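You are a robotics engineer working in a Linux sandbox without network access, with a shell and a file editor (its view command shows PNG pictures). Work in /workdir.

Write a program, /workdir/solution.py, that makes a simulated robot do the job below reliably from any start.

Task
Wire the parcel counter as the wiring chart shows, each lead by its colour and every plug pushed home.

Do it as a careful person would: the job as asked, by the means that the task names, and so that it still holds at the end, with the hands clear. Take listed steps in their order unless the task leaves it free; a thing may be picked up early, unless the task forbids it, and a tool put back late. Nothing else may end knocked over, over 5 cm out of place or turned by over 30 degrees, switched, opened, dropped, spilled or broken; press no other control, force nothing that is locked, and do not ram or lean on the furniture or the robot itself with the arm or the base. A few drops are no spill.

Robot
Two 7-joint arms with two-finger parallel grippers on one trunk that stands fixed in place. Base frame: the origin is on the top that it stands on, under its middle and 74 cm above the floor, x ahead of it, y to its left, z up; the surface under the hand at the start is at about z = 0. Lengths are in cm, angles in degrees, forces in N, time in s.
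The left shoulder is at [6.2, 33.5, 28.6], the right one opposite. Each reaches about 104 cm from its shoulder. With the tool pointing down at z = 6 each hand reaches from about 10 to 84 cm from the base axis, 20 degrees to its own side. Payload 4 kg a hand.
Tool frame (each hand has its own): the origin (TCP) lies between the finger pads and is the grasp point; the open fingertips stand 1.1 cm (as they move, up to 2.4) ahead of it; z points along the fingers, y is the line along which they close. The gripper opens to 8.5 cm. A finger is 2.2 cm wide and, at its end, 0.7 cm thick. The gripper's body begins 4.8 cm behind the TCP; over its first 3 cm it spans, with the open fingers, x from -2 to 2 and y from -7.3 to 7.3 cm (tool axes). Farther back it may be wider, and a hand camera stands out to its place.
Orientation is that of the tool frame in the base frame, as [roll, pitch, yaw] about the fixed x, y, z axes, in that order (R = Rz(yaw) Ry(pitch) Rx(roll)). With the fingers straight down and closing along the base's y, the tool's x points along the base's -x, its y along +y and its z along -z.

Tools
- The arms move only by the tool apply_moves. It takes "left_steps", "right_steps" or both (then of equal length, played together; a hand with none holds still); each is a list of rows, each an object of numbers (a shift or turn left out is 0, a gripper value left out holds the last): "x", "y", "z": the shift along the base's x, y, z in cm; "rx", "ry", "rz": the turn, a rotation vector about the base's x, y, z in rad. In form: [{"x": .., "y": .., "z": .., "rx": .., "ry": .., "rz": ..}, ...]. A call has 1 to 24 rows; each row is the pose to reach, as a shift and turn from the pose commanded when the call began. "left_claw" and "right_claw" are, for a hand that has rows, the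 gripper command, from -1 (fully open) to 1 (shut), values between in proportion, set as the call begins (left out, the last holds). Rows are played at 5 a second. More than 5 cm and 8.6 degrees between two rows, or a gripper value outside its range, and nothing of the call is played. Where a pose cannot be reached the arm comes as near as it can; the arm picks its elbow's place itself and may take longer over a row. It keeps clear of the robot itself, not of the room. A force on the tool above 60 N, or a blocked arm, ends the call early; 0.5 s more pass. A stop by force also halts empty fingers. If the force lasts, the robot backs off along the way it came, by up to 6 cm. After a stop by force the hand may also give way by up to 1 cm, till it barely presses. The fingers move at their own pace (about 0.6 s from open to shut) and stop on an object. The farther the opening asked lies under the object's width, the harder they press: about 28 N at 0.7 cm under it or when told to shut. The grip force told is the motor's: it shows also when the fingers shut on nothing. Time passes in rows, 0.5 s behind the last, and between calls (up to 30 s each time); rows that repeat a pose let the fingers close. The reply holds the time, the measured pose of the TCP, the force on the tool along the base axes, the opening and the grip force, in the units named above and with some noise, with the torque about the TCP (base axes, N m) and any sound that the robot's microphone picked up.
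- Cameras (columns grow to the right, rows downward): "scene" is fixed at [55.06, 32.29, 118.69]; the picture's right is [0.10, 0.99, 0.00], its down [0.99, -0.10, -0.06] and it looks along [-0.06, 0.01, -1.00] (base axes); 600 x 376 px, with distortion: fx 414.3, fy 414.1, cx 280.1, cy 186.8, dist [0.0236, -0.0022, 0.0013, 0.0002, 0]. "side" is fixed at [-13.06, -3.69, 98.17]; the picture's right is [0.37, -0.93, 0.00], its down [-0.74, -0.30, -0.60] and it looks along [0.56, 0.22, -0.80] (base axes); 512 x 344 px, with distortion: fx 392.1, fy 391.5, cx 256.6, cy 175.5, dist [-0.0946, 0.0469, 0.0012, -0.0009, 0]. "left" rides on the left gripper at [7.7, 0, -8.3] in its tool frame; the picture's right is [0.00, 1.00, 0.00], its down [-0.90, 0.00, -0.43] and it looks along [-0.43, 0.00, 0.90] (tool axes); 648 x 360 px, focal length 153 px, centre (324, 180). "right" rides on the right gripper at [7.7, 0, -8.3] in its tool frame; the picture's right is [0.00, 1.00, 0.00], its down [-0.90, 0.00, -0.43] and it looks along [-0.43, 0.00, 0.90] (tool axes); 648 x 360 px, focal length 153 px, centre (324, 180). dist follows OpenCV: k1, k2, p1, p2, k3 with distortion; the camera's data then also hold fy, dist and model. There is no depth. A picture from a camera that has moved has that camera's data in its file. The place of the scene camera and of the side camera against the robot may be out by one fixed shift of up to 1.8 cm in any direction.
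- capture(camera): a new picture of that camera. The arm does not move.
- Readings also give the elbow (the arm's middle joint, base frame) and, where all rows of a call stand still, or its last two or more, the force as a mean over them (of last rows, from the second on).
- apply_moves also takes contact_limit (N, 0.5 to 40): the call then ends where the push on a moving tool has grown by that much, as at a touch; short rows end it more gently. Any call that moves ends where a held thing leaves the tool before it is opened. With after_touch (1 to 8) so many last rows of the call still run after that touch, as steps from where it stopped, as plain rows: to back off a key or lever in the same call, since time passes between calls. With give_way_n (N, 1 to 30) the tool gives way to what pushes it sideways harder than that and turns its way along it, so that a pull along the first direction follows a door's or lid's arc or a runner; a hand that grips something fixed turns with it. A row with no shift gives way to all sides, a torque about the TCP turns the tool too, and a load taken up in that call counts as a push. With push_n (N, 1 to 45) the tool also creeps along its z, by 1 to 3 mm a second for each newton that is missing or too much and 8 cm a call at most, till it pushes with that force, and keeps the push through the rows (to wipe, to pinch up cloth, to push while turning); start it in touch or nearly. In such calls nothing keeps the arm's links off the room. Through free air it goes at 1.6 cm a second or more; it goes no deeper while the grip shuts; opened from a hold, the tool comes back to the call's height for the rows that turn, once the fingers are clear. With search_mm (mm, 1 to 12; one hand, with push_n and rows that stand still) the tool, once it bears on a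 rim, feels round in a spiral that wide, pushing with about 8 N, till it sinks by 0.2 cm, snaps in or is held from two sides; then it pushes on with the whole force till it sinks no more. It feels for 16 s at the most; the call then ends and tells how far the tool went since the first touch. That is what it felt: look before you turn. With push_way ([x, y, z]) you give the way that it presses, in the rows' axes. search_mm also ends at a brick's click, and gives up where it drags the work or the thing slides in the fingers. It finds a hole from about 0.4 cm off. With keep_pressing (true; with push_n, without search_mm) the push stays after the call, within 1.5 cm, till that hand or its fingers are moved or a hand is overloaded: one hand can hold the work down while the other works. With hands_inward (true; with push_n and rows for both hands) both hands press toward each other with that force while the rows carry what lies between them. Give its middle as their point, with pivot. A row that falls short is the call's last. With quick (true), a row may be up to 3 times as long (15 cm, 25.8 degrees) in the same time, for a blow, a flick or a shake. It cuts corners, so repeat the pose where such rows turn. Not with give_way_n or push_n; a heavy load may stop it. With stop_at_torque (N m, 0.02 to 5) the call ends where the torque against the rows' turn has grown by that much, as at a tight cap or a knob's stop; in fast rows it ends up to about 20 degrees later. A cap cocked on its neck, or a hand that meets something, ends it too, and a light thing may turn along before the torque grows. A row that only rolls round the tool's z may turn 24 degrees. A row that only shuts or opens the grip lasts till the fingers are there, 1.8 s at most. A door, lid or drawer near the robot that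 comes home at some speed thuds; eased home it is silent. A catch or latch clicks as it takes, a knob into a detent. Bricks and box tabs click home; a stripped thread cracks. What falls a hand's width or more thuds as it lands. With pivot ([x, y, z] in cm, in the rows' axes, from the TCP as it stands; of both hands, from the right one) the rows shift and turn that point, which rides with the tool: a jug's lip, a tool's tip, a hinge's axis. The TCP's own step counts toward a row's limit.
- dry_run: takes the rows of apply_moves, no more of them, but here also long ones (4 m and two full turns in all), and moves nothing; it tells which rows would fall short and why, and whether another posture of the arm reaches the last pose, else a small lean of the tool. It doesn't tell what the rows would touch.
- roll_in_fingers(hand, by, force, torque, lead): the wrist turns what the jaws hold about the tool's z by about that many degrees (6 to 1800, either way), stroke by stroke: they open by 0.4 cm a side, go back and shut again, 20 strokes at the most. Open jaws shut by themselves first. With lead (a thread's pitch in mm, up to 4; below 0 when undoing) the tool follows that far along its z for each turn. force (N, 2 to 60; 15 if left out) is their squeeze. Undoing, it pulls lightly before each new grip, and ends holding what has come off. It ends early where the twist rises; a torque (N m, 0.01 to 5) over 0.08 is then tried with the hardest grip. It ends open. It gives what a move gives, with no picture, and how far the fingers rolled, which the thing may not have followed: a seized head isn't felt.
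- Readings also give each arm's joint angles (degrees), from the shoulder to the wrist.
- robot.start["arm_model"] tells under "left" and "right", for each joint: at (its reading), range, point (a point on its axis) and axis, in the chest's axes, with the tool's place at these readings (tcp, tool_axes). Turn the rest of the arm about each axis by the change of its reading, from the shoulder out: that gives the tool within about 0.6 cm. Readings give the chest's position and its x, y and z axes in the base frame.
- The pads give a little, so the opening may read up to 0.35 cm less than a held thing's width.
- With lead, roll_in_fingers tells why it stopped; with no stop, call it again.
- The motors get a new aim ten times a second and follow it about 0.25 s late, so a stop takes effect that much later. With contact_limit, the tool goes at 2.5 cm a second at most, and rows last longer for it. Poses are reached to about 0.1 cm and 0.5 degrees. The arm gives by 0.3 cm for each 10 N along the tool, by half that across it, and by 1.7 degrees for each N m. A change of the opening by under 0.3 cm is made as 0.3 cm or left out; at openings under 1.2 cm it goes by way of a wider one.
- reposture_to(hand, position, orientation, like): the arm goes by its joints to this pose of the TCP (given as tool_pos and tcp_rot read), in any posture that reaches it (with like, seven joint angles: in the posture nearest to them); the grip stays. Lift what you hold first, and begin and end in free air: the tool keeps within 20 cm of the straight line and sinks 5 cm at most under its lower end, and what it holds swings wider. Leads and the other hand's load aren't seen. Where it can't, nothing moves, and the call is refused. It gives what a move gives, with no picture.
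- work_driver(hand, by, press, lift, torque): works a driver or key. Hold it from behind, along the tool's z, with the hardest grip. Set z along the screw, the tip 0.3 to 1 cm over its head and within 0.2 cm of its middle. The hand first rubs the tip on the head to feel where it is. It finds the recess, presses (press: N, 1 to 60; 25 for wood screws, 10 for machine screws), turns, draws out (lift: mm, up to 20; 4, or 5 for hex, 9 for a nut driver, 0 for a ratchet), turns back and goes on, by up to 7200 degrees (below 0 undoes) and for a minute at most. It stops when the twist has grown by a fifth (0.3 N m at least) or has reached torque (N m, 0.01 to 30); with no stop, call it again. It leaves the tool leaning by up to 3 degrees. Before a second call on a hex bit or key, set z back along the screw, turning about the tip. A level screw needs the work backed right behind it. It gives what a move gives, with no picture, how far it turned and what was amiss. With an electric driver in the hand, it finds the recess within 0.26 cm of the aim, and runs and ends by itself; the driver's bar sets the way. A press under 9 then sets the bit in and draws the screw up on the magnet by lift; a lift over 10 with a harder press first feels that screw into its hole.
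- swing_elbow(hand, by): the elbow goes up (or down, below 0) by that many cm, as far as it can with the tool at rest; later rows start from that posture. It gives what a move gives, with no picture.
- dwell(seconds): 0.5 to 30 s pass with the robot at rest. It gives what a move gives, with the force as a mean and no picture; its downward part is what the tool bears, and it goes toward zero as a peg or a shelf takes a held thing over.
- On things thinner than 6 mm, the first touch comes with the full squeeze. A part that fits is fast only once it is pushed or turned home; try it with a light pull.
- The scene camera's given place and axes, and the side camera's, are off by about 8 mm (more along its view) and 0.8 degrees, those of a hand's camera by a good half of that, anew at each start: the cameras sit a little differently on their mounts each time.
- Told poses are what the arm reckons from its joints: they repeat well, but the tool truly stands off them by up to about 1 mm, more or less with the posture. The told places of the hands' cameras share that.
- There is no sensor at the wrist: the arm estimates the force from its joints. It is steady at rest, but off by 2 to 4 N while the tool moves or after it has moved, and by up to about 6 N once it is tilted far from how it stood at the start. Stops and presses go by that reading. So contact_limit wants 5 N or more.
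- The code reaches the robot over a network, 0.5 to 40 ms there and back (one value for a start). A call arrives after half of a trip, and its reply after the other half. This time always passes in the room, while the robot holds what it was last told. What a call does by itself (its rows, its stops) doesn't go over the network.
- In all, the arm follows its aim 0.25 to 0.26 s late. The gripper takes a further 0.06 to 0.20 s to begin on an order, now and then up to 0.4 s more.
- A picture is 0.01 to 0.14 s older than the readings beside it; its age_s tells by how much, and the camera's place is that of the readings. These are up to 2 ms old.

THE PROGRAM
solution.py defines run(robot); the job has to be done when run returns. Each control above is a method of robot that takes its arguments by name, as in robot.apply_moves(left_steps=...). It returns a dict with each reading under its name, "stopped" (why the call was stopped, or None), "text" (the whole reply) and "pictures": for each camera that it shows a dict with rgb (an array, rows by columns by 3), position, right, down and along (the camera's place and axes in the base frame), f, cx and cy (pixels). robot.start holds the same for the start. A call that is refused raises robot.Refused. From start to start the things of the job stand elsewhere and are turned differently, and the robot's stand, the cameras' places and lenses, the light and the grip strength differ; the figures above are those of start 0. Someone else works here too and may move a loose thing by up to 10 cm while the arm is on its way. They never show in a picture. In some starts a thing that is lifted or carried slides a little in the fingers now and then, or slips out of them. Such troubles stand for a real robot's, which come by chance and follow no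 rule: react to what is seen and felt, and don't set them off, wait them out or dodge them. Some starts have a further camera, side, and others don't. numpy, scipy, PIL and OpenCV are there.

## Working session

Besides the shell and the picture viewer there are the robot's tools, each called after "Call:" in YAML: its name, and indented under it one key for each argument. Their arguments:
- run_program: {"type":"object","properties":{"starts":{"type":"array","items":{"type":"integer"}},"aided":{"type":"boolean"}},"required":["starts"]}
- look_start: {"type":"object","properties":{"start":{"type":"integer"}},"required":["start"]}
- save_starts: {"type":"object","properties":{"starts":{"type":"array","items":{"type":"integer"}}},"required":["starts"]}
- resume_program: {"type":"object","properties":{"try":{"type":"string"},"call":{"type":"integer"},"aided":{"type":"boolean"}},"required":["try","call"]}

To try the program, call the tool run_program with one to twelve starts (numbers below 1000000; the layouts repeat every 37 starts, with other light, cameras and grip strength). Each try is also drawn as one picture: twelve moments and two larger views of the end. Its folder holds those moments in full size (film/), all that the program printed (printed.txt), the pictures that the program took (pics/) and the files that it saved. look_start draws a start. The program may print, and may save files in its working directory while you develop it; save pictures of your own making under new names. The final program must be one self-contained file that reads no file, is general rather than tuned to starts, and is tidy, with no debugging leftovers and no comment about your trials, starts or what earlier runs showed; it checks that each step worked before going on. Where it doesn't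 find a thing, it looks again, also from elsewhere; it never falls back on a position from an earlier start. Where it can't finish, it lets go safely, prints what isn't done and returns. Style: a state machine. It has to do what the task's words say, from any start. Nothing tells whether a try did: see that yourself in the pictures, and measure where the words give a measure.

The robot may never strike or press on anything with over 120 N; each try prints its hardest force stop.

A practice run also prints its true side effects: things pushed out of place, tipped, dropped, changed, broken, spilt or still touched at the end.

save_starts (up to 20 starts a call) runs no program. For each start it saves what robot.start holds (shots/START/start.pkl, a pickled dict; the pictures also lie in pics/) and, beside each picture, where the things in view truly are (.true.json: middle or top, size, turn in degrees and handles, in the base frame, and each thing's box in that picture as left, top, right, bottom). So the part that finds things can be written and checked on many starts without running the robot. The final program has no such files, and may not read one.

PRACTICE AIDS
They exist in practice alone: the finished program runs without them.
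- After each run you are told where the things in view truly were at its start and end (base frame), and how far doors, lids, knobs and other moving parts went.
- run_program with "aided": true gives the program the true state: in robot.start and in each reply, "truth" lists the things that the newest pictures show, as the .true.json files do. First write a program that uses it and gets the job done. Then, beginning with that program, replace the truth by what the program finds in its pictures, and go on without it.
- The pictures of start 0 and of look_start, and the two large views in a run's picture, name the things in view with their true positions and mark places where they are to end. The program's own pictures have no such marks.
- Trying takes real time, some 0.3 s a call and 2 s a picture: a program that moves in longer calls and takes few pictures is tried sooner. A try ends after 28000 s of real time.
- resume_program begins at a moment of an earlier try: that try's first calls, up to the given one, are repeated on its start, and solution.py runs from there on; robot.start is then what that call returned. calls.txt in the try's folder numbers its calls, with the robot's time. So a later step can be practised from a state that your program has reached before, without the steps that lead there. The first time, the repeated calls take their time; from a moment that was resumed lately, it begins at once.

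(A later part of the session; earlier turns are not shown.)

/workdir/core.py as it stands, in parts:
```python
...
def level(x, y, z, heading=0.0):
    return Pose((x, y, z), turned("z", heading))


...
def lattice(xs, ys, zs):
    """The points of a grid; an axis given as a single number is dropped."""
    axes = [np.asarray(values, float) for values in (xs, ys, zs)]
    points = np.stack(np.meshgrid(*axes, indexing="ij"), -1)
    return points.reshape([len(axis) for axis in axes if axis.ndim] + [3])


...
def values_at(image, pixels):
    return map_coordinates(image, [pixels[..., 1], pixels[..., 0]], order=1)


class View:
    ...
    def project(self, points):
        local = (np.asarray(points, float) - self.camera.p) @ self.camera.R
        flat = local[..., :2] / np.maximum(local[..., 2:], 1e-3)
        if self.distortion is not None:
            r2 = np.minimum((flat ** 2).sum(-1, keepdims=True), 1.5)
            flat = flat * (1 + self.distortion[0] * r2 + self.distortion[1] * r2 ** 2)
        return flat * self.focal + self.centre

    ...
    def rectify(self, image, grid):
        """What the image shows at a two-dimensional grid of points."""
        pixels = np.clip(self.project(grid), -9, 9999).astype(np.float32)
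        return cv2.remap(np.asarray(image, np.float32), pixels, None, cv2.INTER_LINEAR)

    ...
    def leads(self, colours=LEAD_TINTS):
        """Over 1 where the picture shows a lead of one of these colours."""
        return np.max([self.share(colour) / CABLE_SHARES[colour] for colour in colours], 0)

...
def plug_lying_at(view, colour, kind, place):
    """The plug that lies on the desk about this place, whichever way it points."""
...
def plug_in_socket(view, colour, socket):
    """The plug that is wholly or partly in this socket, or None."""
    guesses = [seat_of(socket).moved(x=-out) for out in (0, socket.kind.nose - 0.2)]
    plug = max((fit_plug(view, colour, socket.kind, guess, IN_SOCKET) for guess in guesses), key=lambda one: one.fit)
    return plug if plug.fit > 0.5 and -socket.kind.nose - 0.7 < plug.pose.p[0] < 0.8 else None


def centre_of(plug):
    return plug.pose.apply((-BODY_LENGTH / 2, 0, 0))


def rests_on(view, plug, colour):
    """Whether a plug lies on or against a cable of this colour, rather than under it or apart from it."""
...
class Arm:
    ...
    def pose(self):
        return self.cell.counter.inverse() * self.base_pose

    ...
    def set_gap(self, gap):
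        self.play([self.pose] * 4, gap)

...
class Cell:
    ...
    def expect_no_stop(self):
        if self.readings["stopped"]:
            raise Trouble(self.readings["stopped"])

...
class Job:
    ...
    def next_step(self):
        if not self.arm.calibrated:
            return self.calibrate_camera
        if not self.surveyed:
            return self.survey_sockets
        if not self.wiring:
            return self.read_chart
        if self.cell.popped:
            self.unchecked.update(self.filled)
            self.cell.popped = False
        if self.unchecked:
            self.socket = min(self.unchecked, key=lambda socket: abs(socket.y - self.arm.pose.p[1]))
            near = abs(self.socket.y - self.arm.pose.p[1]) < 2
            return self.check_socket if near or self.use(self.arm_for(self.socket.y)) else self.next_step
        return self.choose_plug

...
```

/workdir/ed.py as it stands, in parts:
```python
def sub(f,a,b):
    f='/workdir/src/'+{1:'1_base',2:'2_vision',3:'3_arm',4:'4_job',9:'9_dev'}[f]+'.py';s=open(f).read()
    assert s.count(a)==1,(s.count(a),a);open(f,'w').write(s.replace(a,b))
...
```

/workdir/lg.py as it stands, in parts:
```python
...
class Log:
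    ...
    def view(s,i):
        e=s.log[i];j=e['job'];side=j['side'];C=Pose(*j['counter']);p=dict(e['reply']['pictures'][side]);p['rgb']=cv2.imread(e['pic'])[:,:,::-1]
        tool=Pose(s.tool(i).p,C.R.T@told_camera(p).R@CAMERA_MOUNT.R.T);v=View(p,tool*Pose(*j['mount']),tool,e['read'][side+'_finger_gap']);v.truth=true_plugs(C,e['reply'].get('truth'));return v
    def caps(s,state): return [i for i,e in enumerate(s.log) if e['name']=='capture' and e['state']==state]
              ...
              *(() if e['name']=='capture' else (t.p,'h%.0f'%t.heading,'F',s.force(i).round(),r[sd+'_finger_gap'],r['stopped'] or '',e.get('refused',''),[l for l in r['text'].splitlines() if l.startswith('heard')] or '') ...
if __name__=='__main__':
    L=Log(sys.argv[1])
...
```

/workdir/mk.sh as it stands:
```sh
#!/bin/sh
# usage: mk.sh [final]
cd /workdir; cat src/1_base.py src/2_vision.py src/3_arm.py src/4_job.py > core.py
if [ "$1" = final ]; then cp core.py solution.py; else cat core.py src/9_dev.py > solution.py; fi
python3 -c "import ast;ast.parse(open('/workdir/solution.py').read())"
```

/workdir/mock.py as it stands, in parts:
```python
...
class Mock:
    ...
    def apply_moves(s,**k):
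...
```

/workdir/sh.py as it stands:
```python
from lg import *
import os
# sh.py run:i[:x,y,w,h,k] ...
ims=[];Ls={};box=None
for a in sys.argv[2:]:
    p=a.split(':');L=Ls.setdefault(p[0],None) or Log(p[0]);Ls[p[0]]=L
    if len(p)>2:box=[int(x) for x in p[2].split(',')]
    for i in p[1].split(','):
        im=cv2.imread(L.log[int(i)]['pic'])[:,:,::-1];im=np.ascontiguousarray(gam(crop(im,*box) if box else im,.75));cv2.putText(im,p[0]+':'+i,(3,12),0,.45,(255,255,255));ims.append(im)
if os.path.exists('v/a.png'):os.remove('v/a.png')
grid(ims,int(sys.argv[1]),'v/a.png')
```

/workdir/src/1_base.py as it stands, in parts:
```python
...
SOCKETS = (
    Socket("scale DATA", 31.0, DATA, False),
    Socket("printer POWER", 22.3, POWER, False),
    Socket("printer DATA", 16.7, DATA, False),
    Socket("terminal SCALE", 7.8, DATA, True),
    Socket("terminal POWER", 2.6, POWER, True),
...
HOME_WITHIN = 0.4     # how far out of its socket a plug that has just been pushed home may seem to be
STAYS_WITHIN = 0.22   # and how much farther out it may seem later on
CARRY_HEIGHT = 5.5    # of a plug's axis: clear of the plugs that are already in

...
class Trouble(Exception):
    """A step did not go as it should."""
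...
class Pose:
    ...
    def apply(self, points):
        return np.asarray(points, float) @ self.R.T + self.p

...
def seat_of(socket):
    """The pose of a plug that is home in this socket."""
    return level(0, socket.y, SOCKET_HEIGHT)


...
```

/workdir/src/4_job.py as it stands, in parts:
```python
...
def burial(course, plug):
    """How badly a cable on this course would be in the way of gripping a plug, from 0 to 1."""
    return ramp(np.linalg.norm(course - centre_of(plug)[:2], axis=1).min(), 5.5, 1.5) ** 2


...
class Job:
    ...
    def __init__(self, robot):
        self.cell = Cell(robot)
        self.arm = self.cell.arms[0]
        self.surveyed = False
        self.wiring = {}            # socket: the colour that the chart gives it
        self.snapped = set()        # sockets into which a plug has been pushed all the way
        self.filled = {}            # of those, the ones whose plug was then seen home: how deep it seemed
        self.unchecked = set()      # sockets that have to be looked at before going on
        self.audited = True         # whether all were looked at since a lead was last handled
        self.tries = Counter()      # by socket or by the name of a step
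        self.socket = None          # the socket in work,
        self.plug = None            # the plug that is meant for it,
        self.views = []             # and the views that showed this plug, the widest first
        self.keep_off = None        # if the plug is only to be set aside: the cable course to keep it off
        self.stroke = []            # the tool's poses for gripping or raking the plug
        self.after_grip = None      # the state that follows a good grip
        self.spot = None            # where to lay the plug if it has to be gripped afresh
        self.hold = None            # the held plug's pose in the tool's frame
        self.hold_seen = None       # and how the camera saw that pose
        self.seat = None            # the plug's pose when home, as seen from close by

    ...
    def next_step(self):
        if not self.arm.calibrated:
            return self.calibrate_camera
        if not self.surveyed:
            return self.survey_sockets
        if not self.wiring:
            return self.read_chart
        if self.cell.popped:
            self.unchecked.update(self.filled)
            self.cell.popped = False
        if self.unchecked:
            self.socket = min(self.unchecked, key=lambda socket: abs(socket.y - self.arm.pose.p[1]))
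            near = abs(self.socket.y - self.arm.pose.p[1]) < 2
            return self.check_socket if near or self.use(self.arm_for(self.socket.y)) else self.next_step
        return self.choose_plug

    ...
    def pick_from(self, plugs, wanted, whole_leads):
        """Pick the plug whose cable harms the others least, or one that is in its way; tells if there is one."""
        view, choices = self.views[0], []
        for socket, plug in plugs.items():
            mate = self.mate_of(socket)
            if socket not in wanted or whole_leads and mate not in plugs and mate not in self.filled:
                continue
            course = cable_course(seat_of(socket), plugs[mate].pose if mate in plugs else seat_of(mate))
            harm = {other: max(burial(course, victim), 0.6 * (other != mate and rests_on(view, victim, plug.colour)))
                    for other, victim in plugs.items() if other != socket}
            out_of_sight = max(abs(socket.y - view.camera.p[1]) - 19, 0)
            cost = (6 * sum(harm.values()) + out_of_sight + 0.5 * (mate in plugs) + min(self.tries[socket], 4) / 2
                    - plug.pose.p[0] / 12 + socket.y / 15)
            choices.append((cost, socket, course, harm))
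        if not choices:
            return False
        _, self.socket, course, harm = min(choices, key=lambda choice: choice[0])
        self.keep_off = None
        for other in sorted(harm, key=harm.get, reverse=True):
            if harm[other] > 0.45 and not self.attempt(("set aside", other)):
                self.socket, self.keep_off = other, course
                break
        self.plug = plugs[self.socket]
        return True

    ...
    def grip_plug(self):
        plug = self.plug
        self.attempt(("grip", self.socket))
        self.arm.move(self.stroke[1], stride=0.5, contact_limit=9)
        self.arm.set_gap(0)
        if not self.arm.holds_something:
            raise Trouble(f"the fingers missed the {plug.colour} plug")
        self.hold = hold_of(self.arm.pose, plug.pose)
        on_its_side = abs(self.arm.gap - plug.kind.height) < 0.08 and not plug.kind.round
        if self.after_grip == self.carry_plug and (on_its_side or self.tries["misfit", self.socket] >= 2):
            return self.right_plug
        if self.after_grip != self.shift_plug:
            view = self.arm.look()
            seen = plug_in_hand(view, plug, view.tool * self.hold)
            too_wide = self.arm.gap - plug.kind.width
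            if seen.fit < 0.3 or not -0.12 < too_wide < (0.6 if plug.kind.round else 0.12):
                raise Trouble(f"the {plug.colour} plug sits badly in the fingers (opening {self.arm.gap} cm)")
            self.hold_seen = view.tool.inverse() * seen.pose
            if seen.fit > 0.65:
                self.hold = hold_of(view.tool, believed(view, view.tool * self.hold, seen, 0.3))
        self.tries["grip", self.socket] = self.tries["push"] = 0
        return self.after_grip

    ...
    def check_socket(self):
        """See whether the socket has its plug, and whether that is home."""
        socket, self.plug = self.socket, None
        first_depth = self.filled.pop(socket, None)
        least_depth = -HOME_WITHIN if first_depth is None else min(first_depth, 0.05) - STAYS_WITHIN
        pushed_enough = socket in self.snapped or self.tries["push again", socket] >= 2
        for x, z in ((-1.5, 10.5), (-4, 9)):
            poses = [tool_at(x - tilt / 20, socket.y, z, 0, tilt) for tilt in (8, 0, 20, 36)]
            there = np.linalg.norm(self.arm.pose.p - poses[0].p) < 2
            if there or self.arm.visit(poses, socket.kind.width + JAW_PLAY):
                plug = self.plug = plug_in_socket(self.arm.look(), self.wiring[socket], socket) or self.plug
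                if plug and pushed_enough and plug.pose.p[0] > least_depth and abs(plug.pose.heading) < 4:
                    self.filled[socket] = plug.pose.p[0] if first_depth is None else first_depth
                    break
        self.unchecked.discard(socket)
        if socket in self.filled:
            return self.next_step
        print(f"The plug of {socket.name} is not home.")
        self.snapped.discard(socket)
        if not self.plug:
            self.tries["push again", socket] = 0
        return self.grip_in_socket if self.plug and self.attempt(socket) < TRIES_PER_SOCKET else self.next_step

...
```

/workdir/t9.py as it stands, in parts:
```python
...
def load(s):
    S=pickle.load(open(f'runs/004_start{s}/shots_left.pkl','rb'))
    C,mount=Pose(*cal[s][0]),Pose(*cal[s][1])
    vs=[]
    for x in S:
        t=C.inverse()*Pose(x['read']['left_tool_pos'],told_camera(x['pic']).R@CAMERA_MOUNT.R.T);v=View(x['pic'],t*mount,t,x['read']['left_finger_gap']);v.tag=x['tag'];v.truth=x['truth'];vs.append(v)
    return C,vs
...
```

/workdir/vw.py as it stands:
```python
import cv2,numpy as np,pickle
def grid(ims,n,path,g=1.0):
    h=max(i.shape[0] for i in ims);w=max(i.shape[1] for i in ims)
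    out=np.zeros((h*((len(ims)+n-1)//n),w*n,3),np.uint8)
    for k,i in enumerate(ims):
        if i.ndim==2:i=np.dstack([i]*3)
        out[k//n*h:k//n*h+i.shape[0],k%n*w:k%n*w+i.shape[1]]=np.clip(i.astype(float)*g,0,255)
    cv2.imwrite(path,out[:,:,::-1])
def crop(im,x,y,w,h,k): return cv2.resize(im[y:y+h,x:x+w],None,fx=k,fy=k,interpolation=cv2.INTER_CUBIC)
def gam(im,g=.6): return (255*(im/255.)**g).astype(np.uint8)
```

View /workdir/v/a.png

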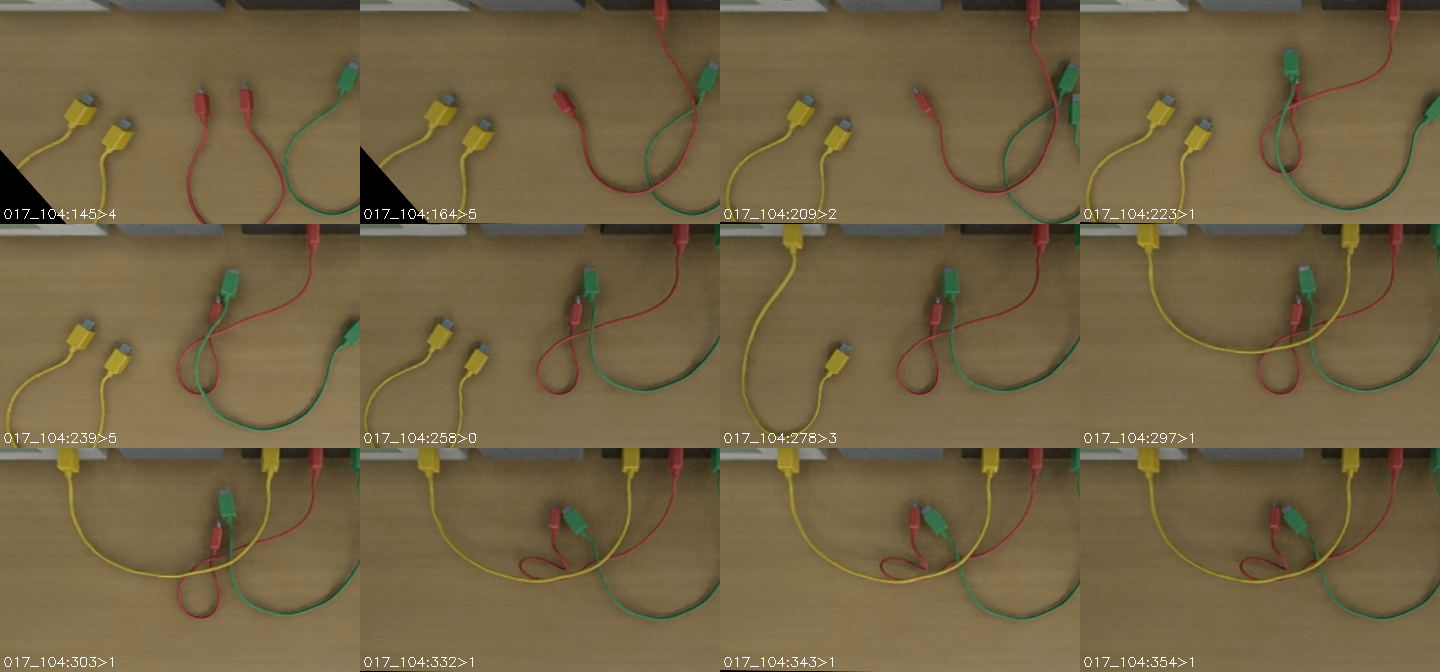

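```bash
cd /workdir && cat > t33.py <<'E'
from lg import *
from multiprocessing import Pool
def one(n):
    try:L=Log(n)
    except Exception: return []
    out=[];first={}
    for i in L.caps('check_socket'):
        s=L.log[i]['job']['socket']
        if not L.log[i]['pic']:continue
        v=L.view(i);S=SOCKETS[s];T=[t for t in v.truth if t.colour==WIRING[s]]
        if not T:continue
        t=min(T,key=lambda t:np.linalg.norm(centre_of(t)-seat_of(S).p))
        tc=t.pose.apply((-((3.6+t.kind.nose)/2-t.kind.nose),0,0))-seat_of(S).p;tc[0]+=(3.6+t.kind.nose)/2-t.kind.nose
        if np.linalg.norm(tc)>1:continue
        p=plug_in_socket(v,WIRING[s],S)
        if not p: continue
        f=first.setdefault(s,(p.pose.p[0],tc[0],p.pose.heading))
        out.append((n,s,i,p.pose.p[0],p.pose.p[0]-f[0],p.pose.heading,p.pose.heading-f[2],p.fit,tc[0]-f[1],(t.pose.heading+90)%180-90,t.fit))
    return out
if __name__=='__main__':
    ns=[os.path.basename(d).replace('_start','_') for a in sys.argv[1:] for d in sorted(glob.glob('runs/%s_start*'%a))]
    R=sum(Pool(8).map(one,ns),[]);pickle.dump(R,open('v/checks.pkl','wb'))
    A=np.array([r[3:] for r in R]);red=np.array([r[1] in(1,4) for r in R])
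    good=(abs(A[:,5])<.08)&((abs(A[:,6])<1.5)|red)&(abs(A[:,7]-90)<1.5)
    for nm,m in(('box',good&~red),('red',good&red)):
        print(nm,m.sum());
        for k,l in((0,'x'),(1,'dx'),(2,'h'),(3,'dh')):print('  ',l,np.percentile(A[m,k],[0,1,5,50,95,99,100]))
    for r,g in zip(R,good):
        if not g:print(r[:3],np.array(r[3:]))
E
nproc; python3 t33.py 013 016 017
```

```text
2
box 458
   x [-0.2  -0.17 -0.12  0.04  0.19  0.26  0.35]
   dx [-0.22 -0.19 -0.15  0.    0.04  0.1   0.19]
   h [-2.12 -1.05 -0.7  -0.09  0.51  0.77  2.79]
   dh [-1.17 -0.97 -0.64  0.    0.46  1.21  2.39]
red 103
   x [-0.23 -0.21 -0.16  0.03  0.17  0.23  0.23]
   dx [-0.25 -0.24 -0.11  0.    0.03  0.1   0.34]
   h [-0.95 -0.92 -0.66 -0.08  0.67  0.85  1.12]
   dh [-0.98 -0.82 -0.53  0.    0.51  1.04  1.49]
('013_39', 4, 335) [-0.54  0.   -0.11  0.    0.91  0.   -1.88 92.  ]
('013_39', 4, 338) [-0.56 -0.02 -1.03 -0.91  1.    0.   -1.88 92.  ]
('013_39', 4, 347) [ 0.06  0.6  -0.31 -0.19  1.    0.5   0.12 91.  ]
('013_39', 4, 398) [ 0.04  0.59 -0.21 -0.09  1.    0.5   0.12 91.  ]
('013_40', 0, 334) [-0.03  0.    1.98  0.    0.87  0.    2.99 87.  ]
('013_40', 2, 353) [ 0.04  0.   -0.43  0.    1.    0.   -0.01 92.  ]
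('013_40', 2, 354) [ 0.04  0.   -0.24  0.19  1.    0.   -0.01 92.  ]
('013_40', 0, 360) [ 0.01  0.04  3.25  1.27  0.89  0.    2.99 87.  ]
('013_44', 5, 296) [ 0.16  0.   -0.09  0.    1.    0.    0.08 87.  ]
('013_44', 0, 329) [-0.12  0.    0.19  0.    0.91  0.    1.08 86.  ]
('013_44', 0, 333) [-0.07  0.06  0.15 -0.04  0.83  0.    1.08 86.  ]
('013_44', 0, 343) [ 0.08  0.2  -0.02 -0.22  0.9   0.21  0.08 87.  ]
('013_44', 0, 344) [ 0.06  0.19  0.46  0.27  0.91  0.21  0.08 87.  ]
('013_44', 5, 359) [ 0.14 -0.01 -0.53 -0.44  0.95  0.    0.08 87.  ]
('013_56', 0, 290) [-0.22  0.    3.38  0.    0.91  0.    4.05 88.  ]
('013_56', 0, 294) [-0.23 -0.02  1.99 -1.39  0.85  0.    4.05 88.  ]
('013_56', 0, 304) [ 0.08  0.29 -0.57 -3.95  0.9   0.28  0.05 88.  ]
('013_56', 0, 305) [ 0.09  0.3  -0.16 -3.55  0.9   0.28  0.05 88.  ]
('013_57', 2, 340) [-0.44  0.    5.93  0.    1.    0.    6.99 85.  ]
('013_57', 2, 343) [-0.39  0.05  5.69 -0.25  0.94  0.    6.99 85.  ]
('013_57', 2, 353) [-0.45 -0.01  6.95  1.01  1.   -0.    7.99 91.  ]
('013_57', 2, 356) [-0.48 -0.04  6.7   0.77  1.   -0.    7.99 91.  ]
('013_57', 2, 366) [ 0.04  0.48  0.02 -5.92  1.    0.5  -0.01 90.  ]
('013_57', 2, 367) [ 0.03  0.47  0.32 -5.62  1.    0.5  -0.01 90.  ]
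('013_70', 0, 339) [ 0.06  0.    0.04  0.    0.93  0.   -0.01 88.  ]
('013_70', 4, 372) [-0.46  0.   -1.02  0.    1.    0.   -2.01 93.  ]
('013_70', 4, 375) [-0.46  0.01 -1.13 -0.11  1.    0.   -2.01 93.  ]
('013_70', 4, 385) [ 0.04  0.5  -0.47  0.55  1.    0.42 -0.01 92.  ]
('013_70', 4, 386) [ 0.05  0.51 -0.55  0.46  1.    0.42 -0.01 92.  ]
('013_73', 2, 213) [ 0.07  0.    0.17  0.    1.    0.   -0.   92.  ]
('016_84', 2, 375) [ 0.14  0.   -0.14  0.    1.    0.   -0.18 87.  ]
('016_84', 2, 376) [ 0.14  0.   -0.12  0.01  1.    0.   -0.18 87.  ]
('016_85', 4, 294) [-0.49  0.   -0.11  0.    1.    0.   -0.02 87.  ]
('016_85', 4, 297) [-0.52 -0.03 -0.2  -0.09  1.    0.   -0.02 87.  ]
('016_85', 4, 307) [ 0.06  0.55  0.29  0.4   1.    0.57 -0.02 87.  ]
('016_85', 4, 308) [ 0.08  0.57  0.21  0.32  1.    0.57 -0.02 87.  ]
('016_85', 4, 376) [ 0.07  0.56  0.03  0.14  1.    0.57 -0.02 87.  ]
('016_86', 1, 270) [-0.1   0.    0.03  0.    1.    0.   -0.17 88.  ]
('016_86', 1, 338) [-0.07  0.04  0.18  0.15  1.   -0.   -0.17 88.  ]
('016_90', 4, 185) [ 0.06  0.    0.14  0.    1.    0.   -0.05 88.  ]
('016_91', 6, 90) [ 0.19  0.   -0.19  0.    1.    0.    0.02 92.  ]
('016_91', 4, 241) [ 0.1   0.   -0.17  0.    1.    0.    0.02 87.  ]
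('016_91', 2, 303) [-0.39 -0.44  5.28  5.16  1.   -0.42  6.02 94.  ]
('016_91', 2, 306) [-0.41 -0.46  5.56  5.44  1.   -0.42  6.02 94.  ]
('016_91', 4, 338) [ 0.14  0.05 -0.23 -0.06  0.93  0.    0.02 87.  ]
('016_91', 4, 390) [ 0.09 -0.01 -0.27 -0.1   1.    0.    0.02 87.  ]
('017_106', 8, 357) [-0.13 -0.1  -2.04 -1.53  0.93 -0.14 -2.94 88.  ]
('017_109', 4, 263) [ 0.02  0.    0.1   0.    1.    0.    0.03 88.  ]
('017_109', 2, 320) [-0.08 -0.11  3.77  3.72  1.   -0.14  4.03 88.  ]
('017_92', 8, 146) [ 0.    0.   -0.66  0.    0.93  0.   -0.15 92.  ]
('017_92', 8, 498) [-0.16 -0.16  3.64  4.3   0.89 -0.21  4.85 88.  ]
('017_95', 0, 281) [-0.22  0.    0.09  0.    0.94  0.   -0.03 92.  ]
('017_95', 0, 282) [-0.19  0.03 -0.01 -0.1   0.94  0.   -0.03 92.  ]
```

```bash
cd /workdir && cat t20.py; cat ed.py; cat > t34.py <<'E'
from lg import *
import core
# all cases where rests_on fires
ims=[]
for a in sys.argv[1:]:
  for d in sorted(glob.glob('runs/%s_start*'%a)):
    n=os.path.basename(d).replace('_start','_')
    try:L=Log(n)
    except Exception: continue
    seen=set()
    for i in L.caps('choose_plug'):
        if not L.log[i]['pic']:continue
        v=L.view(i);f=L.log[i]['job']['filled'];loose={WIRING[k] for k in range(10) if k not in f}
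        for t in v.truth:
            if t.pose.p[2]>2.5:continue
            for c in loose-{t.colour}:
                if not (rests_on(v,t,c) or rests_on(v,t._replace(pose=t.pose*level(-2.7,0,0,180)),c)):continue
                p=plug_lying_at(v,t.colour,t.kind,centre_of(t))
                key=(t.colour,c,tuple((centre_of(p)/1.5).round()))
                if p.fit>.5 and rests_on(v,p,c) and key not in seen:
                    seen.add(key)
                    g=p.pose.apply(lattice(np.arange(2.5,-7.5,-.06),np.arange(5,-5,-.06),0));im=np.ascontiguousarray(gam(v.rectify(v.rgb,g),.7))
                    o=values_at(v.leads([c]),v.project(p.pose.apply(lattice(np.linspace(-2.2,-4,12),0,0)))).max()
                    cv2.putText(im,'%s:%d %.1f'%(n,i,o),(3,12),0,.4,(255,255,255));ims.append(im)
print(len(ims));os.remove('v/a.png');grid(ims[:45],9,'v/a.png')
E
python3 t34.py 012 013 016 017
```

```text
from lg import *
# replay the choice and the inspection on logged views
for r in sys.argv[1:]:
    L=Log(r);o=[];f=[]
    for i in L.caps('inspect_plug')[:14]:
        c=max(c for c in L.caps('choose_plug') if c<i);j=L.log[i]['job'];k=j['socket']
        J=Job.__new__(Job);J.views=[L.view(c)];J.wiring=dict(zip(SOCKETS,WIRING));J.filled={SOCKETS[k]:0 for k in j['filled']};J.tries=Counter();w=[s for s in SOCKETS if s not in J.filled]
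        ok=J.pick_from(J.match_plugs(w),w,True);n=SOCKETS.index(J.socket) if ok else -1
        o.append('%d'%k+('' if n==k and J.keep_off is None else '(%d%s)'%(n,'a'*(ok and J.keep_off is not None))))
        v=L.view(i);P=[p for p in loose_plugs(v,WIRING[k],SOCKETS[k].kind,J.filled) if np.linalg.norm(p.pose.p-j['plug'][0])<4]
        if P and v.truth:
            p=P[0];t=min([t for t in v.truth if t.colour==p.colour],key=lambda t:np.linalg.norm(centre_of(t)-centre_of(p)));d=np.linalg.norm(centre_of(t)-centre_of(p));h=(p.pose.heading-t.pose.heading+180)%360-180
            if p.fit<.8 or d>.2 or abs(h)>5:f.append('%d:%.2f %.2f %.0f'%(i,p.fit,d,h))
        elif not P:f.append('%d:none'%i)
    print(r,*o,f)
def sub(f,a,b):
    f='/workdir/src/'+{1:'1_base',2:'2_vision',3:'3_arm',4:'4_job',9:'9_dev'}[f]+'.py';s=open(f).read()
    assert s.count(a)==1,(s.count(a),a);open(f,'w').write(s.replace(a,b))
def span(f,a,z,b):
    f='/workdir/src/'+{1:'1_base',2:'2_vision',3:'3_arm',4:'4_job',9:'9_dev'}[f]+'.py';s=open(f).read()
    assert s.count(a)==1,(s.count(a),a);i=s.index(a);j=s.index(z,i+1);open(f,'w').write(s[:i]+b+s[j:])
56
```

View /workdir/v/a.png

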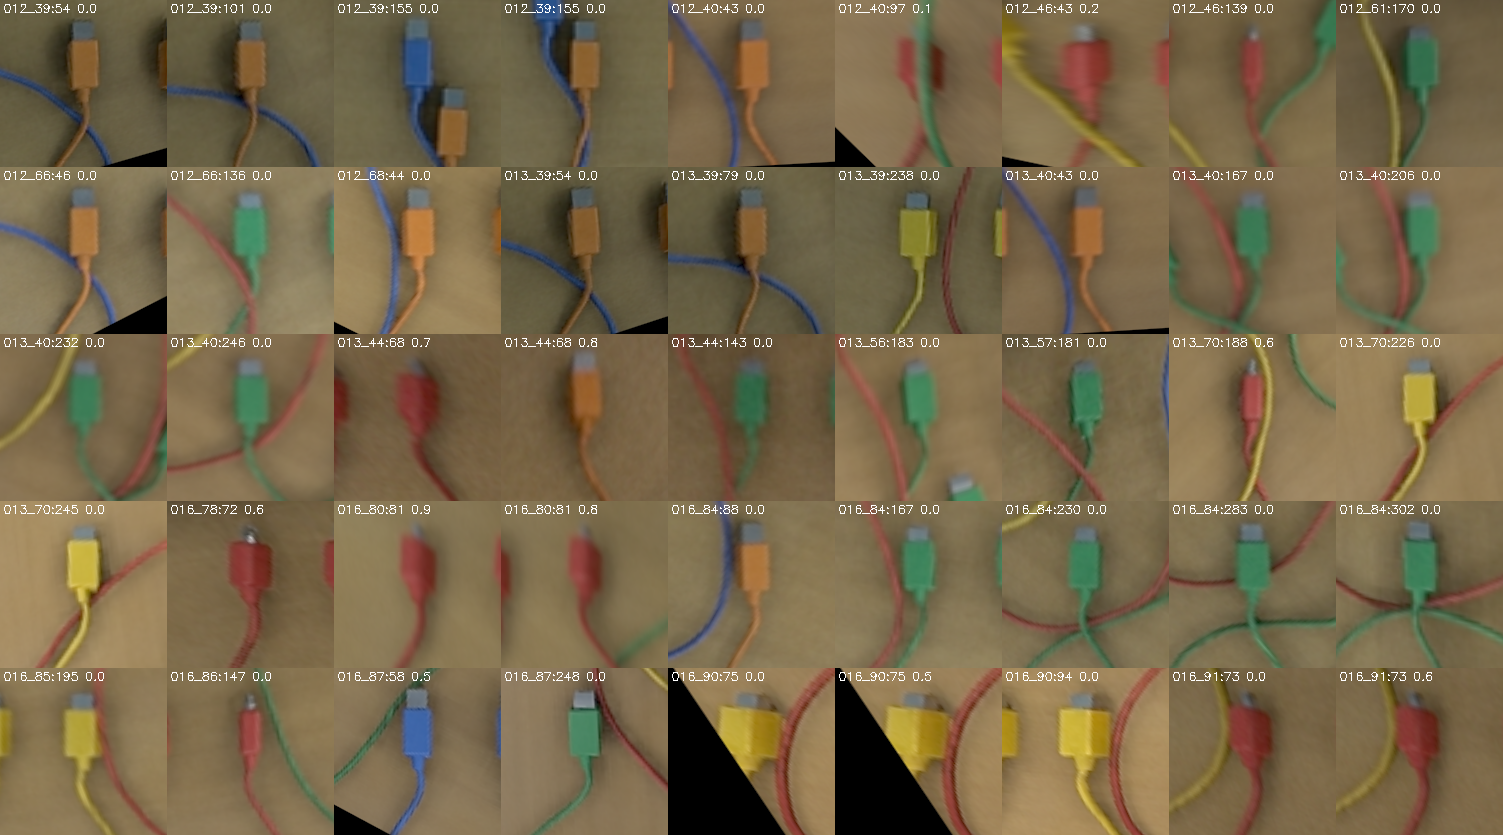

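```bash
cd /workdir && cat > t35.py <<'E'
from lg import *
from multiprocessing import Pool
def one(n):
    try:L=Log(n)
    except Exception: return []
    seen=set();out=[]
    for i in L.caps('choose_plug'):
        if not L.log[i]['pic']:continue
        v=L.view(i);f=L.log[i]['job']['filled'];loose={WIRING[k] for k in range(10) if k not in f}
        for t in v.truth:
            if t.pose.p[2]>2.5 or abs(t.pose.p[1]-v.camera.p[1])>28:continue
            for c in loose-{t.colour}:
                g=lattice(np.arange(-6,6,.15),np.arange(-6,6,.15),0)+centre_of(t)
                key=(t.colour,c,tuple((centre_of(t)/1.5).round()),sum(WIRING[k]==c for k in f))
                if key in seen or (v.rectify(v.leads([c]),g)>1).sum()<20:continue
                seen.add(key)
                p=plug_lying_at(v,t.colour,t.kind,centre_of(t))
                if p.fit<.5:continue
                g=p.pose.apply(lattice(np.arange(2,-10,-.1),np.arange(5,-5,-.1),0))
                out.append((n,i,gam(v.rectify(v.rgb,g),.7),v.rectify(v.leads([t.colour]),g),v.rectify(v.leads([c]),g),rests_on(v,p,c),t.colour,c))
    return out
if __name__=='__main__':
    ns=[os.path.basename(d).replace('_start','_') for a in sys.argv[1:] for d in sorted(glob.glob('runs/%s_start*'%a))]
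    R=sum(Pool(2).map(one,ns),[]);pickle.dump(R,open('v/cross.pkl','wb'));print(len(R))
E
time python3 t35.py 012 013 016 017
cat > t36.py <<'E'
from lg import *
R=pickle.load(open('v/cross.pkl','rb'))
def pieces(a,b):
    lab=cv2.connectedComponents(((a>1)&(a>b)).astype(np.uint8))[1]
    return sum((lab==k).sum()>25 for k in set(lab[cv2.dilate(b,np.ones((9,9)))>1.2])-{0})
G={}
for n,i,im,a,b,old,c1,c2 in R:
    a,b=a[5:110,15:85],b[5:110,15:85]
    k=(pieces(b,a)>1,pieces(a,b)>1)
    im=np.ascontiguousarray(im);cv2.putText(im,'%s:%d'%(n[1:],i),(1,10),0,.35,(255,255,255))
    if any(k) or (cv2.dilate(b,np.ones((7,7)))>1.2)[a>1].any():G.setdefault(k,[]).append(im)
ims=[]
for k in sorted(G):
    print(k,len(G[k]));ims+=G[k][:54]+[0*G[k][0]]*(-len(G[k][:54])%18 or 18)
os.remove('v/a.png');grid(ims,18,'v/a.png')
E
python3 t36.py
```

```text
322
(np.False_, np.False_) 54
(np.False_, np.True_) 14
(np.True_, np.False_) 18
(np.True_, np.True_) 9
real	0m48.045s
user	1m21.104s
sys	0m4.515s
```

View /workdir/v/a.png

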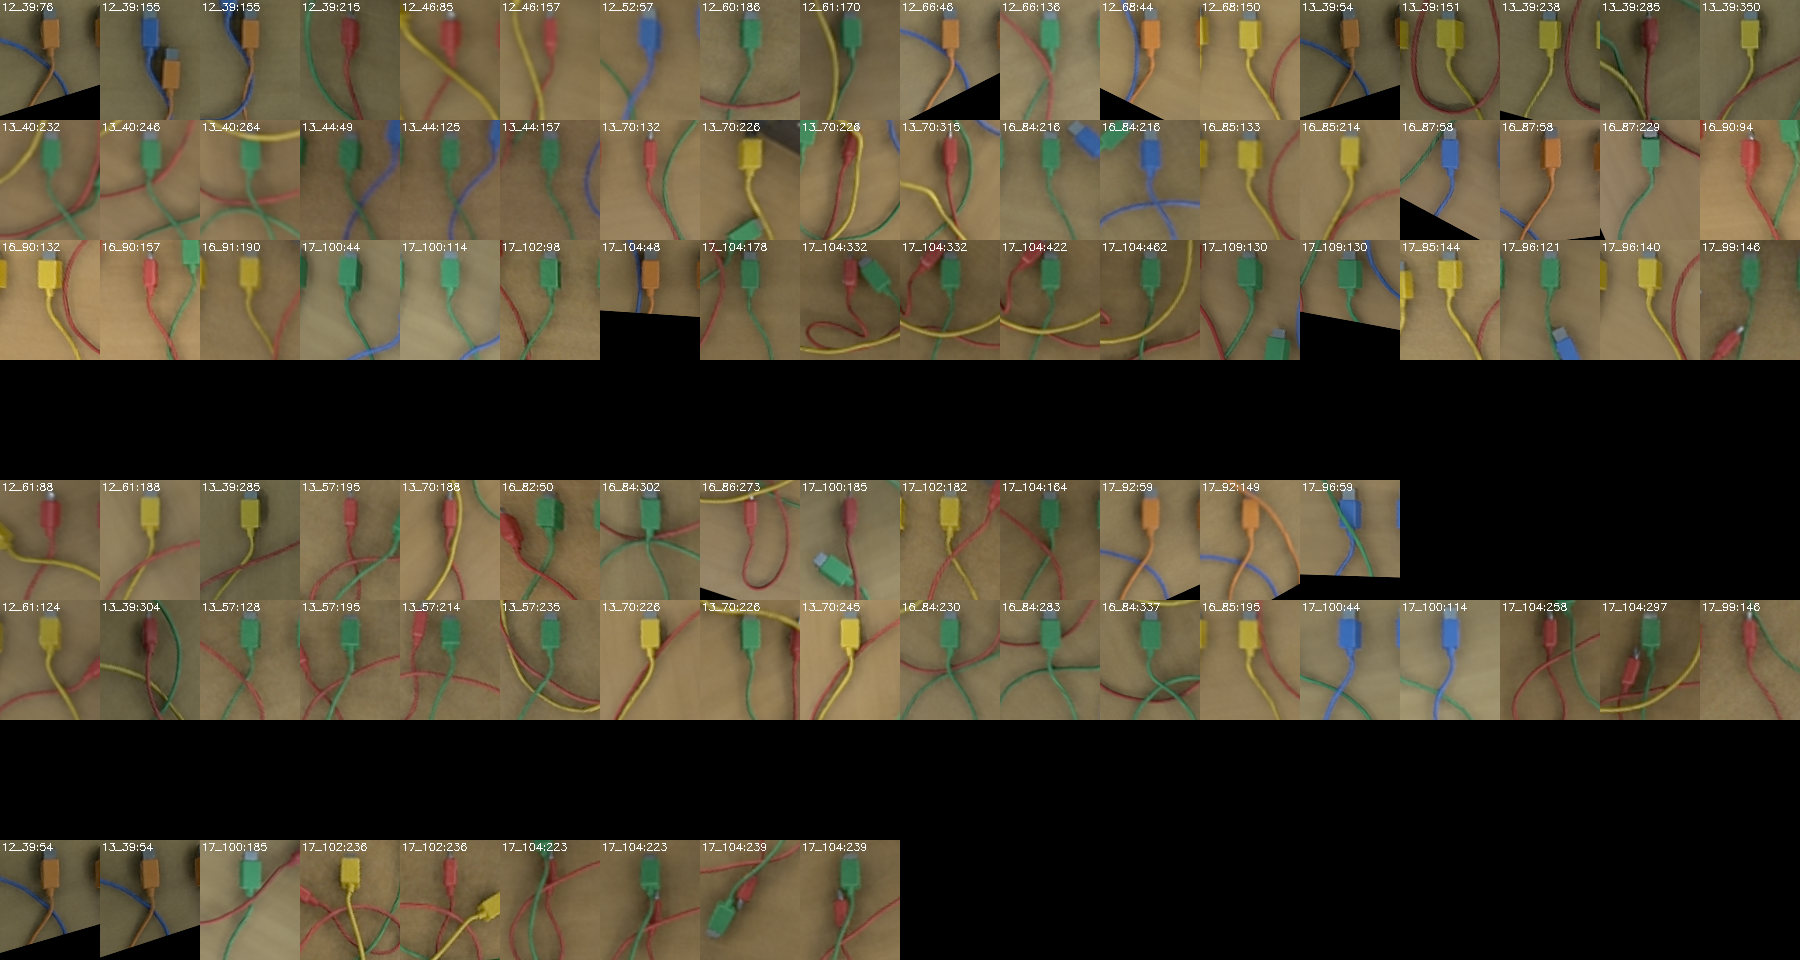

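```bash
cd /workdir && sed -n 229,233p runs/017_start104/calls.txt; cat rs.py; cat > solution.py <<'E'
def run(robot):
    print(robot.start['t'],robot.start['left_tool_pos'],robot.start['left_finger_gap'])
    for gap in (1.6,1.25,0.9,0):
        r=robot.apply_moves(left_steps=[{}]*4,left_claw=1-2*gap/8.5)
        print(gap,r['left_tool_pos'],r['left_finger_gap'],r['left_finger_force'],r['left_contact_force'],r.get('left_mean force'),r['stopped'])
E
```

```text
229 305.1 s dry_run
230 306.3 s apply_moves
231 308.4 s apply_moves
232 309.4 s apply_moves
233 311.5 s apply_moves
# rs.py RUN i : build solution.py that resumes the job before log entry i (a state reached from next_step)
from lg import *
import os
L=Log(sys.argv[1]);i=int(sys.argv[2]);j=L.log[i]['job'];os.system('./mk.sh')
l=lambda x:[np.asarray(a).tolist() for a in x]
open('solution.py','a').write(f'''
def _RESUME(job):
    job.cell.counter=Pose(*{l(j['counter'])});job.surveyed=True;job.wiring=dict(zip(SOCKETS,{WIRING}))
    for a,m in zip(job.cell.arms,{[m and l(m) for m in j['mounts']]}):
        if m:a.mount,a.calibrated=Pose(*m),True
        if a.side=={j['side']!r}:job.arm=a
    job.filled={{SOCKETS[k]:0.03 for k in {j['filled']}}};job.snapped=set(job.filled);job.audited=False
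    job.locate_counter=job.next_step
    {sys.argv[3] if len(sys.argv)>3 else ''}
''')
print(''.join(open(L.dir+'/calls.txt').readlines()[i-2:i+2]),[e['name'] for e in L.log[i-2:i+2]])
```

Call:
resume_program:
  try: "017_start104"
  call: 231
  aided: true

```text
start 104: the program ran to its end; ended at 319 s after 4 calls; force stops 0; side effects: red lead a is still touched; red lead is still touched; green lead is still touched; picture: runs/018_start104/film.png
truly, at the start (base frame, cm): yellow lead middle [66.4, 68.8, 0.3]; yellow plug middle [71.2, 59.1, 0.6], turned -169.0 degrees; yellow plug middle [65.7, 58.0, 0.6], turned -169.0 degrees; red lead middle [51.3, 52.2, 0.3]; red plug middle [61.1, 47.6, 0.7], turned -130.0 degrees; red plug middle [57.6, 43.3, 0.7], turned -130.0 degrees; green lead middle [44.2, 41.3, 0.3]; green plug middle [50.4, 32.5, 0.6], turned -160.0 degrees; green plug middle [45.2, 30.5, 0.6], turned -160.0 degrees; blue lead middle [31.5, 27.8, 0.3]; blue plug middle [40.5, 21.9, 0.7], turned -133.0 degrees; blue plug middle [36.7, 17.8, 0.7], turned -133.0 degrees; orange lead middle [18.5, 26.7, 0.3]; orange plug middle [28.3, 21.7, 0.7], turned -132.0 degrees; orange plug middle [24.5, 17.5, 0.7], turned -132.0 degrees
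truly, at the end (base frame, cm): yellow lead middle [66.4, 68.8, 0.3]; yellow plug middle [71.2, 59.1, 0.6], turned -169.0 degrees; yellow plug middle [65.7, 58.0, 0.6], turned -169.0 degrees; red lead middle [58.0, 45.8, 1.5]; red plug middle [61.8, 44.3, 1.9], turned 31.0 degrees; red plug middle [59.2, 30.7, 3.0], turned -135.0 degrees; green lead middle [50.4, 47.4, 0.6]; green plug middle [64.0, 42.5, 0.6], turned -132.0 degrees; green plug middle [47.1, 34.4, 0.6], turned -175.0 degrees; blue lead middle [42.9, 26.8, 1.5]; blue plug middle [45.3, 16.5, 3.0], turned -135.0 degrees; blue plug middle [52.0, 23.2, 3.0], turned -135.0 degrees; orange lead middle [29.5, 15.6, 1.3]; orange plug middle [40.8, 12.0, 3.0], turned -135.0 degrees; orange plug middle [33.5, 4.7, 3.0], turned -135.0 degrees
308.4 [60.33, 46.36, 2.82] 2.21
1.6 [60.35, 46.41, 2.87] 1.65 1.7 [0.4, -0.4, 1.9] [0.53, -0.37, 1.73] None
1.25 [60.34, 46.44, 2.91] 1.49 9.4 [0.2, -0.2, 1.9] [0.3, -0.25, 1.85] None
0.9 [60.34, 46.44, 2.95] 1.45 19.4 [0.3, 0.0, 2.8] [0.2, -0.17, 2.49] None
0 [60.37, 46.44, 2.87] 0.76 21.1 [0.6, -0.3, 1.6] [0.25, -0.29, 2.32] None
```

```bash
cd /workdir && python3 - <<'E'
from ed import *
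sub(1,"""STAYS_WITHIN = 0.22   # and how much farther out it may seem later on
""","""STAYS_WITHIN = 0.2    # and how much farther out it may seem later on
MOST_SKEW = 1.5       # a plug that is turned more than this in its socket has been tugged loose
""")
sub(4,"""        self.tries = Counter()      # by socket or by the name of a step
""","""        self.tries = Counter()      # by socket or by the name of a step
        self.gripped_at = Counter()  # by socket: when its plug was last gripped
""")
sub(4,"""            harm = {other: max(burial(course, victim), 0.6 * (other != mate and rests_on(view, victim, plug.colour)))
                    for other, victim in plugs.items() if other != socket}
            out_of_sight = max(abs(socket.y - view.camera.p[1]) - 19, 0)
            cost = (6 * sum(harm.values()) + out_of_sight + 0.5 * (mate in plugs) + min(self.tries[socket], 4) / 2
                    - plug.pose.p[0] / 12 + socket.y / 15)
""","""            harm = {other: burial(course, victim) for other, victim in plugs.items() if other != socket}
            for other in harm.keys() - {mate}:
                may_be_on_top = self.gripped_at[other] >= max(self.gripped_at[socket], self.gripped_at[mate])
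                if may_be_on_top and rests_on(view, plugs[other], plug.colour):
                    harm[other] = max(harm[other], 0.6)
            out_of_sight = max(abs(socket.y - view.camera.p[1]) - 19, 0)
            stubborn = self.tries[socket] * max(self.tries[socket], 4) / 8
            cost = (6 * sum(harm.values()) + out_of_sight + stubborn + 0.5 * (mate in plugs)
                    - plug.pose.p[0] / 12 + socket.y / 15)
""")
sub(4,"""        self.arm.set_gap(0)
        if not self.arm.holds_something:
            raise Trouble(f"the fingers missed the {plug.colour} plug")
""","""        if self.after_grip == self.shift_plug:
            self.arm.set_gap(plug.kind.width)    # lets cables slip out from between the fingers
        self.arm.set_gap(0)
        self.cell.expect_no_stop()
        if not self.arm.holds_something:
            raise Trouble(f"the fingers missed the {plug.colour} plug")
        self.gripped_at[self.socket] = self.cell.readings["t"]
""")
sub(4,"""                if plug and pushed_enough and plug.pose.p[0] > least_depth and abs(plug.pose.heading) < 4:""",
"""                if plug and pushed_enough and plug.pose.p[0] > least_depth and abs(plug.pose.heading) < most_skew:""")
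sub(4,"""        pushed_enough = socket in""","""        most_skew = MOST_SKEW * np.clip(self.tries["push again", socket], 1, 2)
        pushed_enough = socket in""")
E
./mk.sh; awk 'length>120{print FILENAME": "FNR": "length}' src/[1-4]*.py; cat mall.sh; python3 lg.py 017_106 145 170 | cut -c1-200;  python3 lg.py 017_106 275 356 | grep -v "choose_plug\|let_go"| cut -c1-180
```

```text
src/2_vision.py: 399: 123
src/2_vision.py: 460: 122
cd /workdir;(python3 mock.py $(seq 0 18) > m1.txt & python3 mock.py $(seq 19 36) > m2.txt; wait); cat m1.txt m2.txt | python3 mf.py
146 l plan_grip 7 apply {'left_steps': 20} [-11.86 -20.74   9.02] h-53 F [ 1.  0. -1.] 2.48   
147 l plan_grip 7 apply {'left_steps': 5} [-12.03 -20.69   6.76] h-33 F [ 1.  1. -2.] 2.48   
148 l grip_plug 7 apply {'left_steps': 9, 'contact_limit': 9} [-11.94 -20.74   2.85] h-33 F [ 2. -0.  2.] 2.48   
149 l grip_plug 7 apply {'left_steps': 4, 'left_claw': 1.0} [-11.95 -20.73   2.88] h-32 F [ 0. -0.  0.] 1.67   
150 l grip_plug 7 captu {}
151 l carry_plug 7 apply {'left_steps': 13} [ -5.25 -17.28   4.83] h0 F [1. 1. 0.] 1.63   
152 l aim_plug 7 captu {}
153 l aim_plug 7 apply {'left_steps': 4} [ -4.36 -17.33   5.14] h0 F [ 0. -2. -1.] 1.6   
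154 l push_plug 7 apply {'left_steps': 14, 'contact_limit': 29.3} [ -3.57 -17.34   5.18] h0 F [-0. -2. -2.] 1.6   
155 l push_plug 7 apply {'left_steps': 9, 'contact_limit': 29.03} [ -2.4  -17.39   5.05] h-0 F [-9. -1. -0.] 1.6   ['heard: snap']
156 l let_go 7 apply {'left_steps': 4, 'left_claw': 0.41} [ -2.4  -17.37   5.04] h-0 F [ 1. -2. -0.] 2.52   
157 l let_go 7 apply {'left_steps': 6} [ -3.22 -17.57  10.32] h-0 F [-3. -4. -6.] 2.55   
158 l let_go 7 apply {'left_steps': 2} [ -3.05 -17.38  10.38] h-0 F [-5. -6. -6.] 2.55   
159 l check_socket 7 captu {}
160 l check_socket 7 captu {}
162 l choose_plug 7 apply {'left_steps': 5, 'left_claw': 0.29} [-7.82 -6.38 20.15] h0 F [ 1. -1. -1.] 3.03   
163 l choose_plug 7 apply {'left_steps': 2} [-7.99 -6.49 20.03] h-0 F [ 0. -0. -0.] 3.03   
164 l choose_plug 7 captu {}
166 l inspect_plug 2 apply {'left_steps': 6, 'left_claw': 0.36} [-5.08  2.04  8.03] h5 F [-0. -1. -1.] 2.75   
167 l inspect_plug 2 captu {}
169 l plan_grip 2 apply {'left_steps': 3} [-5.6   1.91  6.74] h3 F [ 0. -1. -1.] 2.75   
280 l inspect_plug 7 apply {'left_steps': 20, 'left_claw': 0.41} [ -6.79 -15.5   16.44] h-139 F [ 1. -2. -1.] 2.48   
281 l inspect_plug 7 apply {'left_steps': 7, 'left_claw': 0.41} [ -4.   -18.11  12.98] h180 F [ 0. -1. -1.] 2.48   
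282 l inspect_plug 7 captu {}
300 l inspect_plug 7 apply {'left_steps': 20, 'left_claw': 0.41} [ -6.79 -15.4   16.45] h-136 F [ 0. -1.  1.] 2.48   
301 l inspect_plug 7 apply {'left_steps': 7, 'left_claw': 0.41} [ -4.05 -18.06  13.03] h-177 F [-1. -1. -0.] 2.48   
302 l inspect_plug 7 captu {}
320 l check_socket 6 apply {'left_steps': 3, 'left_claw': 0.41} [-1.95 -7.77 10.47] h-0 F [ 2. -1.  1.] 2.48   
321 l check_socket 6 captu {}
323 l check_socket 7 apply {'left_steps': 4, 'left_claw': 0.41} [ -1.96 -17.32  10.5 ] h-0 F [1. 0. 0.] 2.48   
324 l check_socket 7 captu {}
326 l check_socket 7 apply {'left_steps': 2, 'left_claw': 0.41} [ -4.41 -17.29   9.03] h-0 F [ 1. -1. -0.] 2.48   
327 l check_socket 7 captu {}
329 l grip_in_socket 7 apply {'left_steps': 2} [ -1.91 -17.24   8.73] h-0 F [ 1. -0.  0.] 2.48   
330 l grip_plug 7 apply {'left_steps': 8, 'contact_limit': 9} [ -1.89 -17.35   4.72] h-0 F [ 2. -3. -1.] 2.48   
331 l grip_plug 7 apply {'left_steps': 4, 'left_claw': 1.0} [ -1.92 -17.27   4.73] h-0 F [ 2.  0. -0.] 1.6   
332 l grip_plug 7 captu {}
333 l push_plug 7 apply {'left_steps': 4, 'contact_limit': 29.04} [ -1.87 -17.29   4.76] h0 F [-11.   0.   4.] 1.6   
334 l push_plug 7 apply {'left_steps': 4, 'contact_limit': 16.86} [ -1.84 -17.27   4.77] h0 F [-21.   0.   8.] 1.6   
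335 l push_plug 7 apply {'left_steps': 3, 'contact_limit': 6.57} [ -1.82 -17.27   4.76] h0 F [ 0. -2. -1.] 1.6 stopped in row 3 (left hand): the force on the tool changed by as muc
338 l check_socket 7 captu {}
340 l check_socket 7 apply {'left_steps': 2, 'left_claw': 0.41} [ -4.44 -17.3    9.06] h0 F [ 0. -1. -0.] 2.48   
341 l check_socket 7 captu {}
343 l grip_in_socket 7 apply {'left_steps': 2} [ -1.85 -17.28   8.64] h-0 F [ 1. -1. -1.] 2.48   
344 l grip_plug 7 apply {'left_steps': 8, 'contact_limit': 9} [ -1.87 -17.29   4.74] h-0 F [ 0.  0. -1.] 2.48   
345 l grip_plug 7 apply {'left_steps': 4, 'left_claw': 1.0} [ -1.88 -17.29   4.72] h-0 F [ 0.  0. -1.] 1.6   
346 l grip_plug 7 captu {}
347 l push_plug 7 apply {'left_steps': 4, 'contact_limit': 29.81} [ -1.88 -17.3    4.71] h0 F [-11.   1.   4.] 1.6   
348 l push_plug 7 apply {'left_steps': 4, 'contact_limit': 17.44} [ -1.87 -17.31   4.71] h0 F [-21.   0.   8.] 1.6   
349 l push_plug 7 apply {'left_steps': 3, 'contact_limit': 6.77} [ -1.88 -17.29   4.7 ] h0 F [-2.  1. -1.] 1.6 stopped in row 3 (left hand): the force on the tool changed by as muc
352 l check_socket 7 captu {}
353 l check_socket 7 captu {}
355 l check_socket 8 apply {'left_steps': 3, 'left_claw': 0.41} [ -1.88 -23.74  10.48] h0 F [-1. -2. -2.] 2.48   
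```

```bash
cd /workdir && python3 sh.py 3 017_106:150,152,159,164,282,324:174,40,300,240,2
```

```text
(no output)
```

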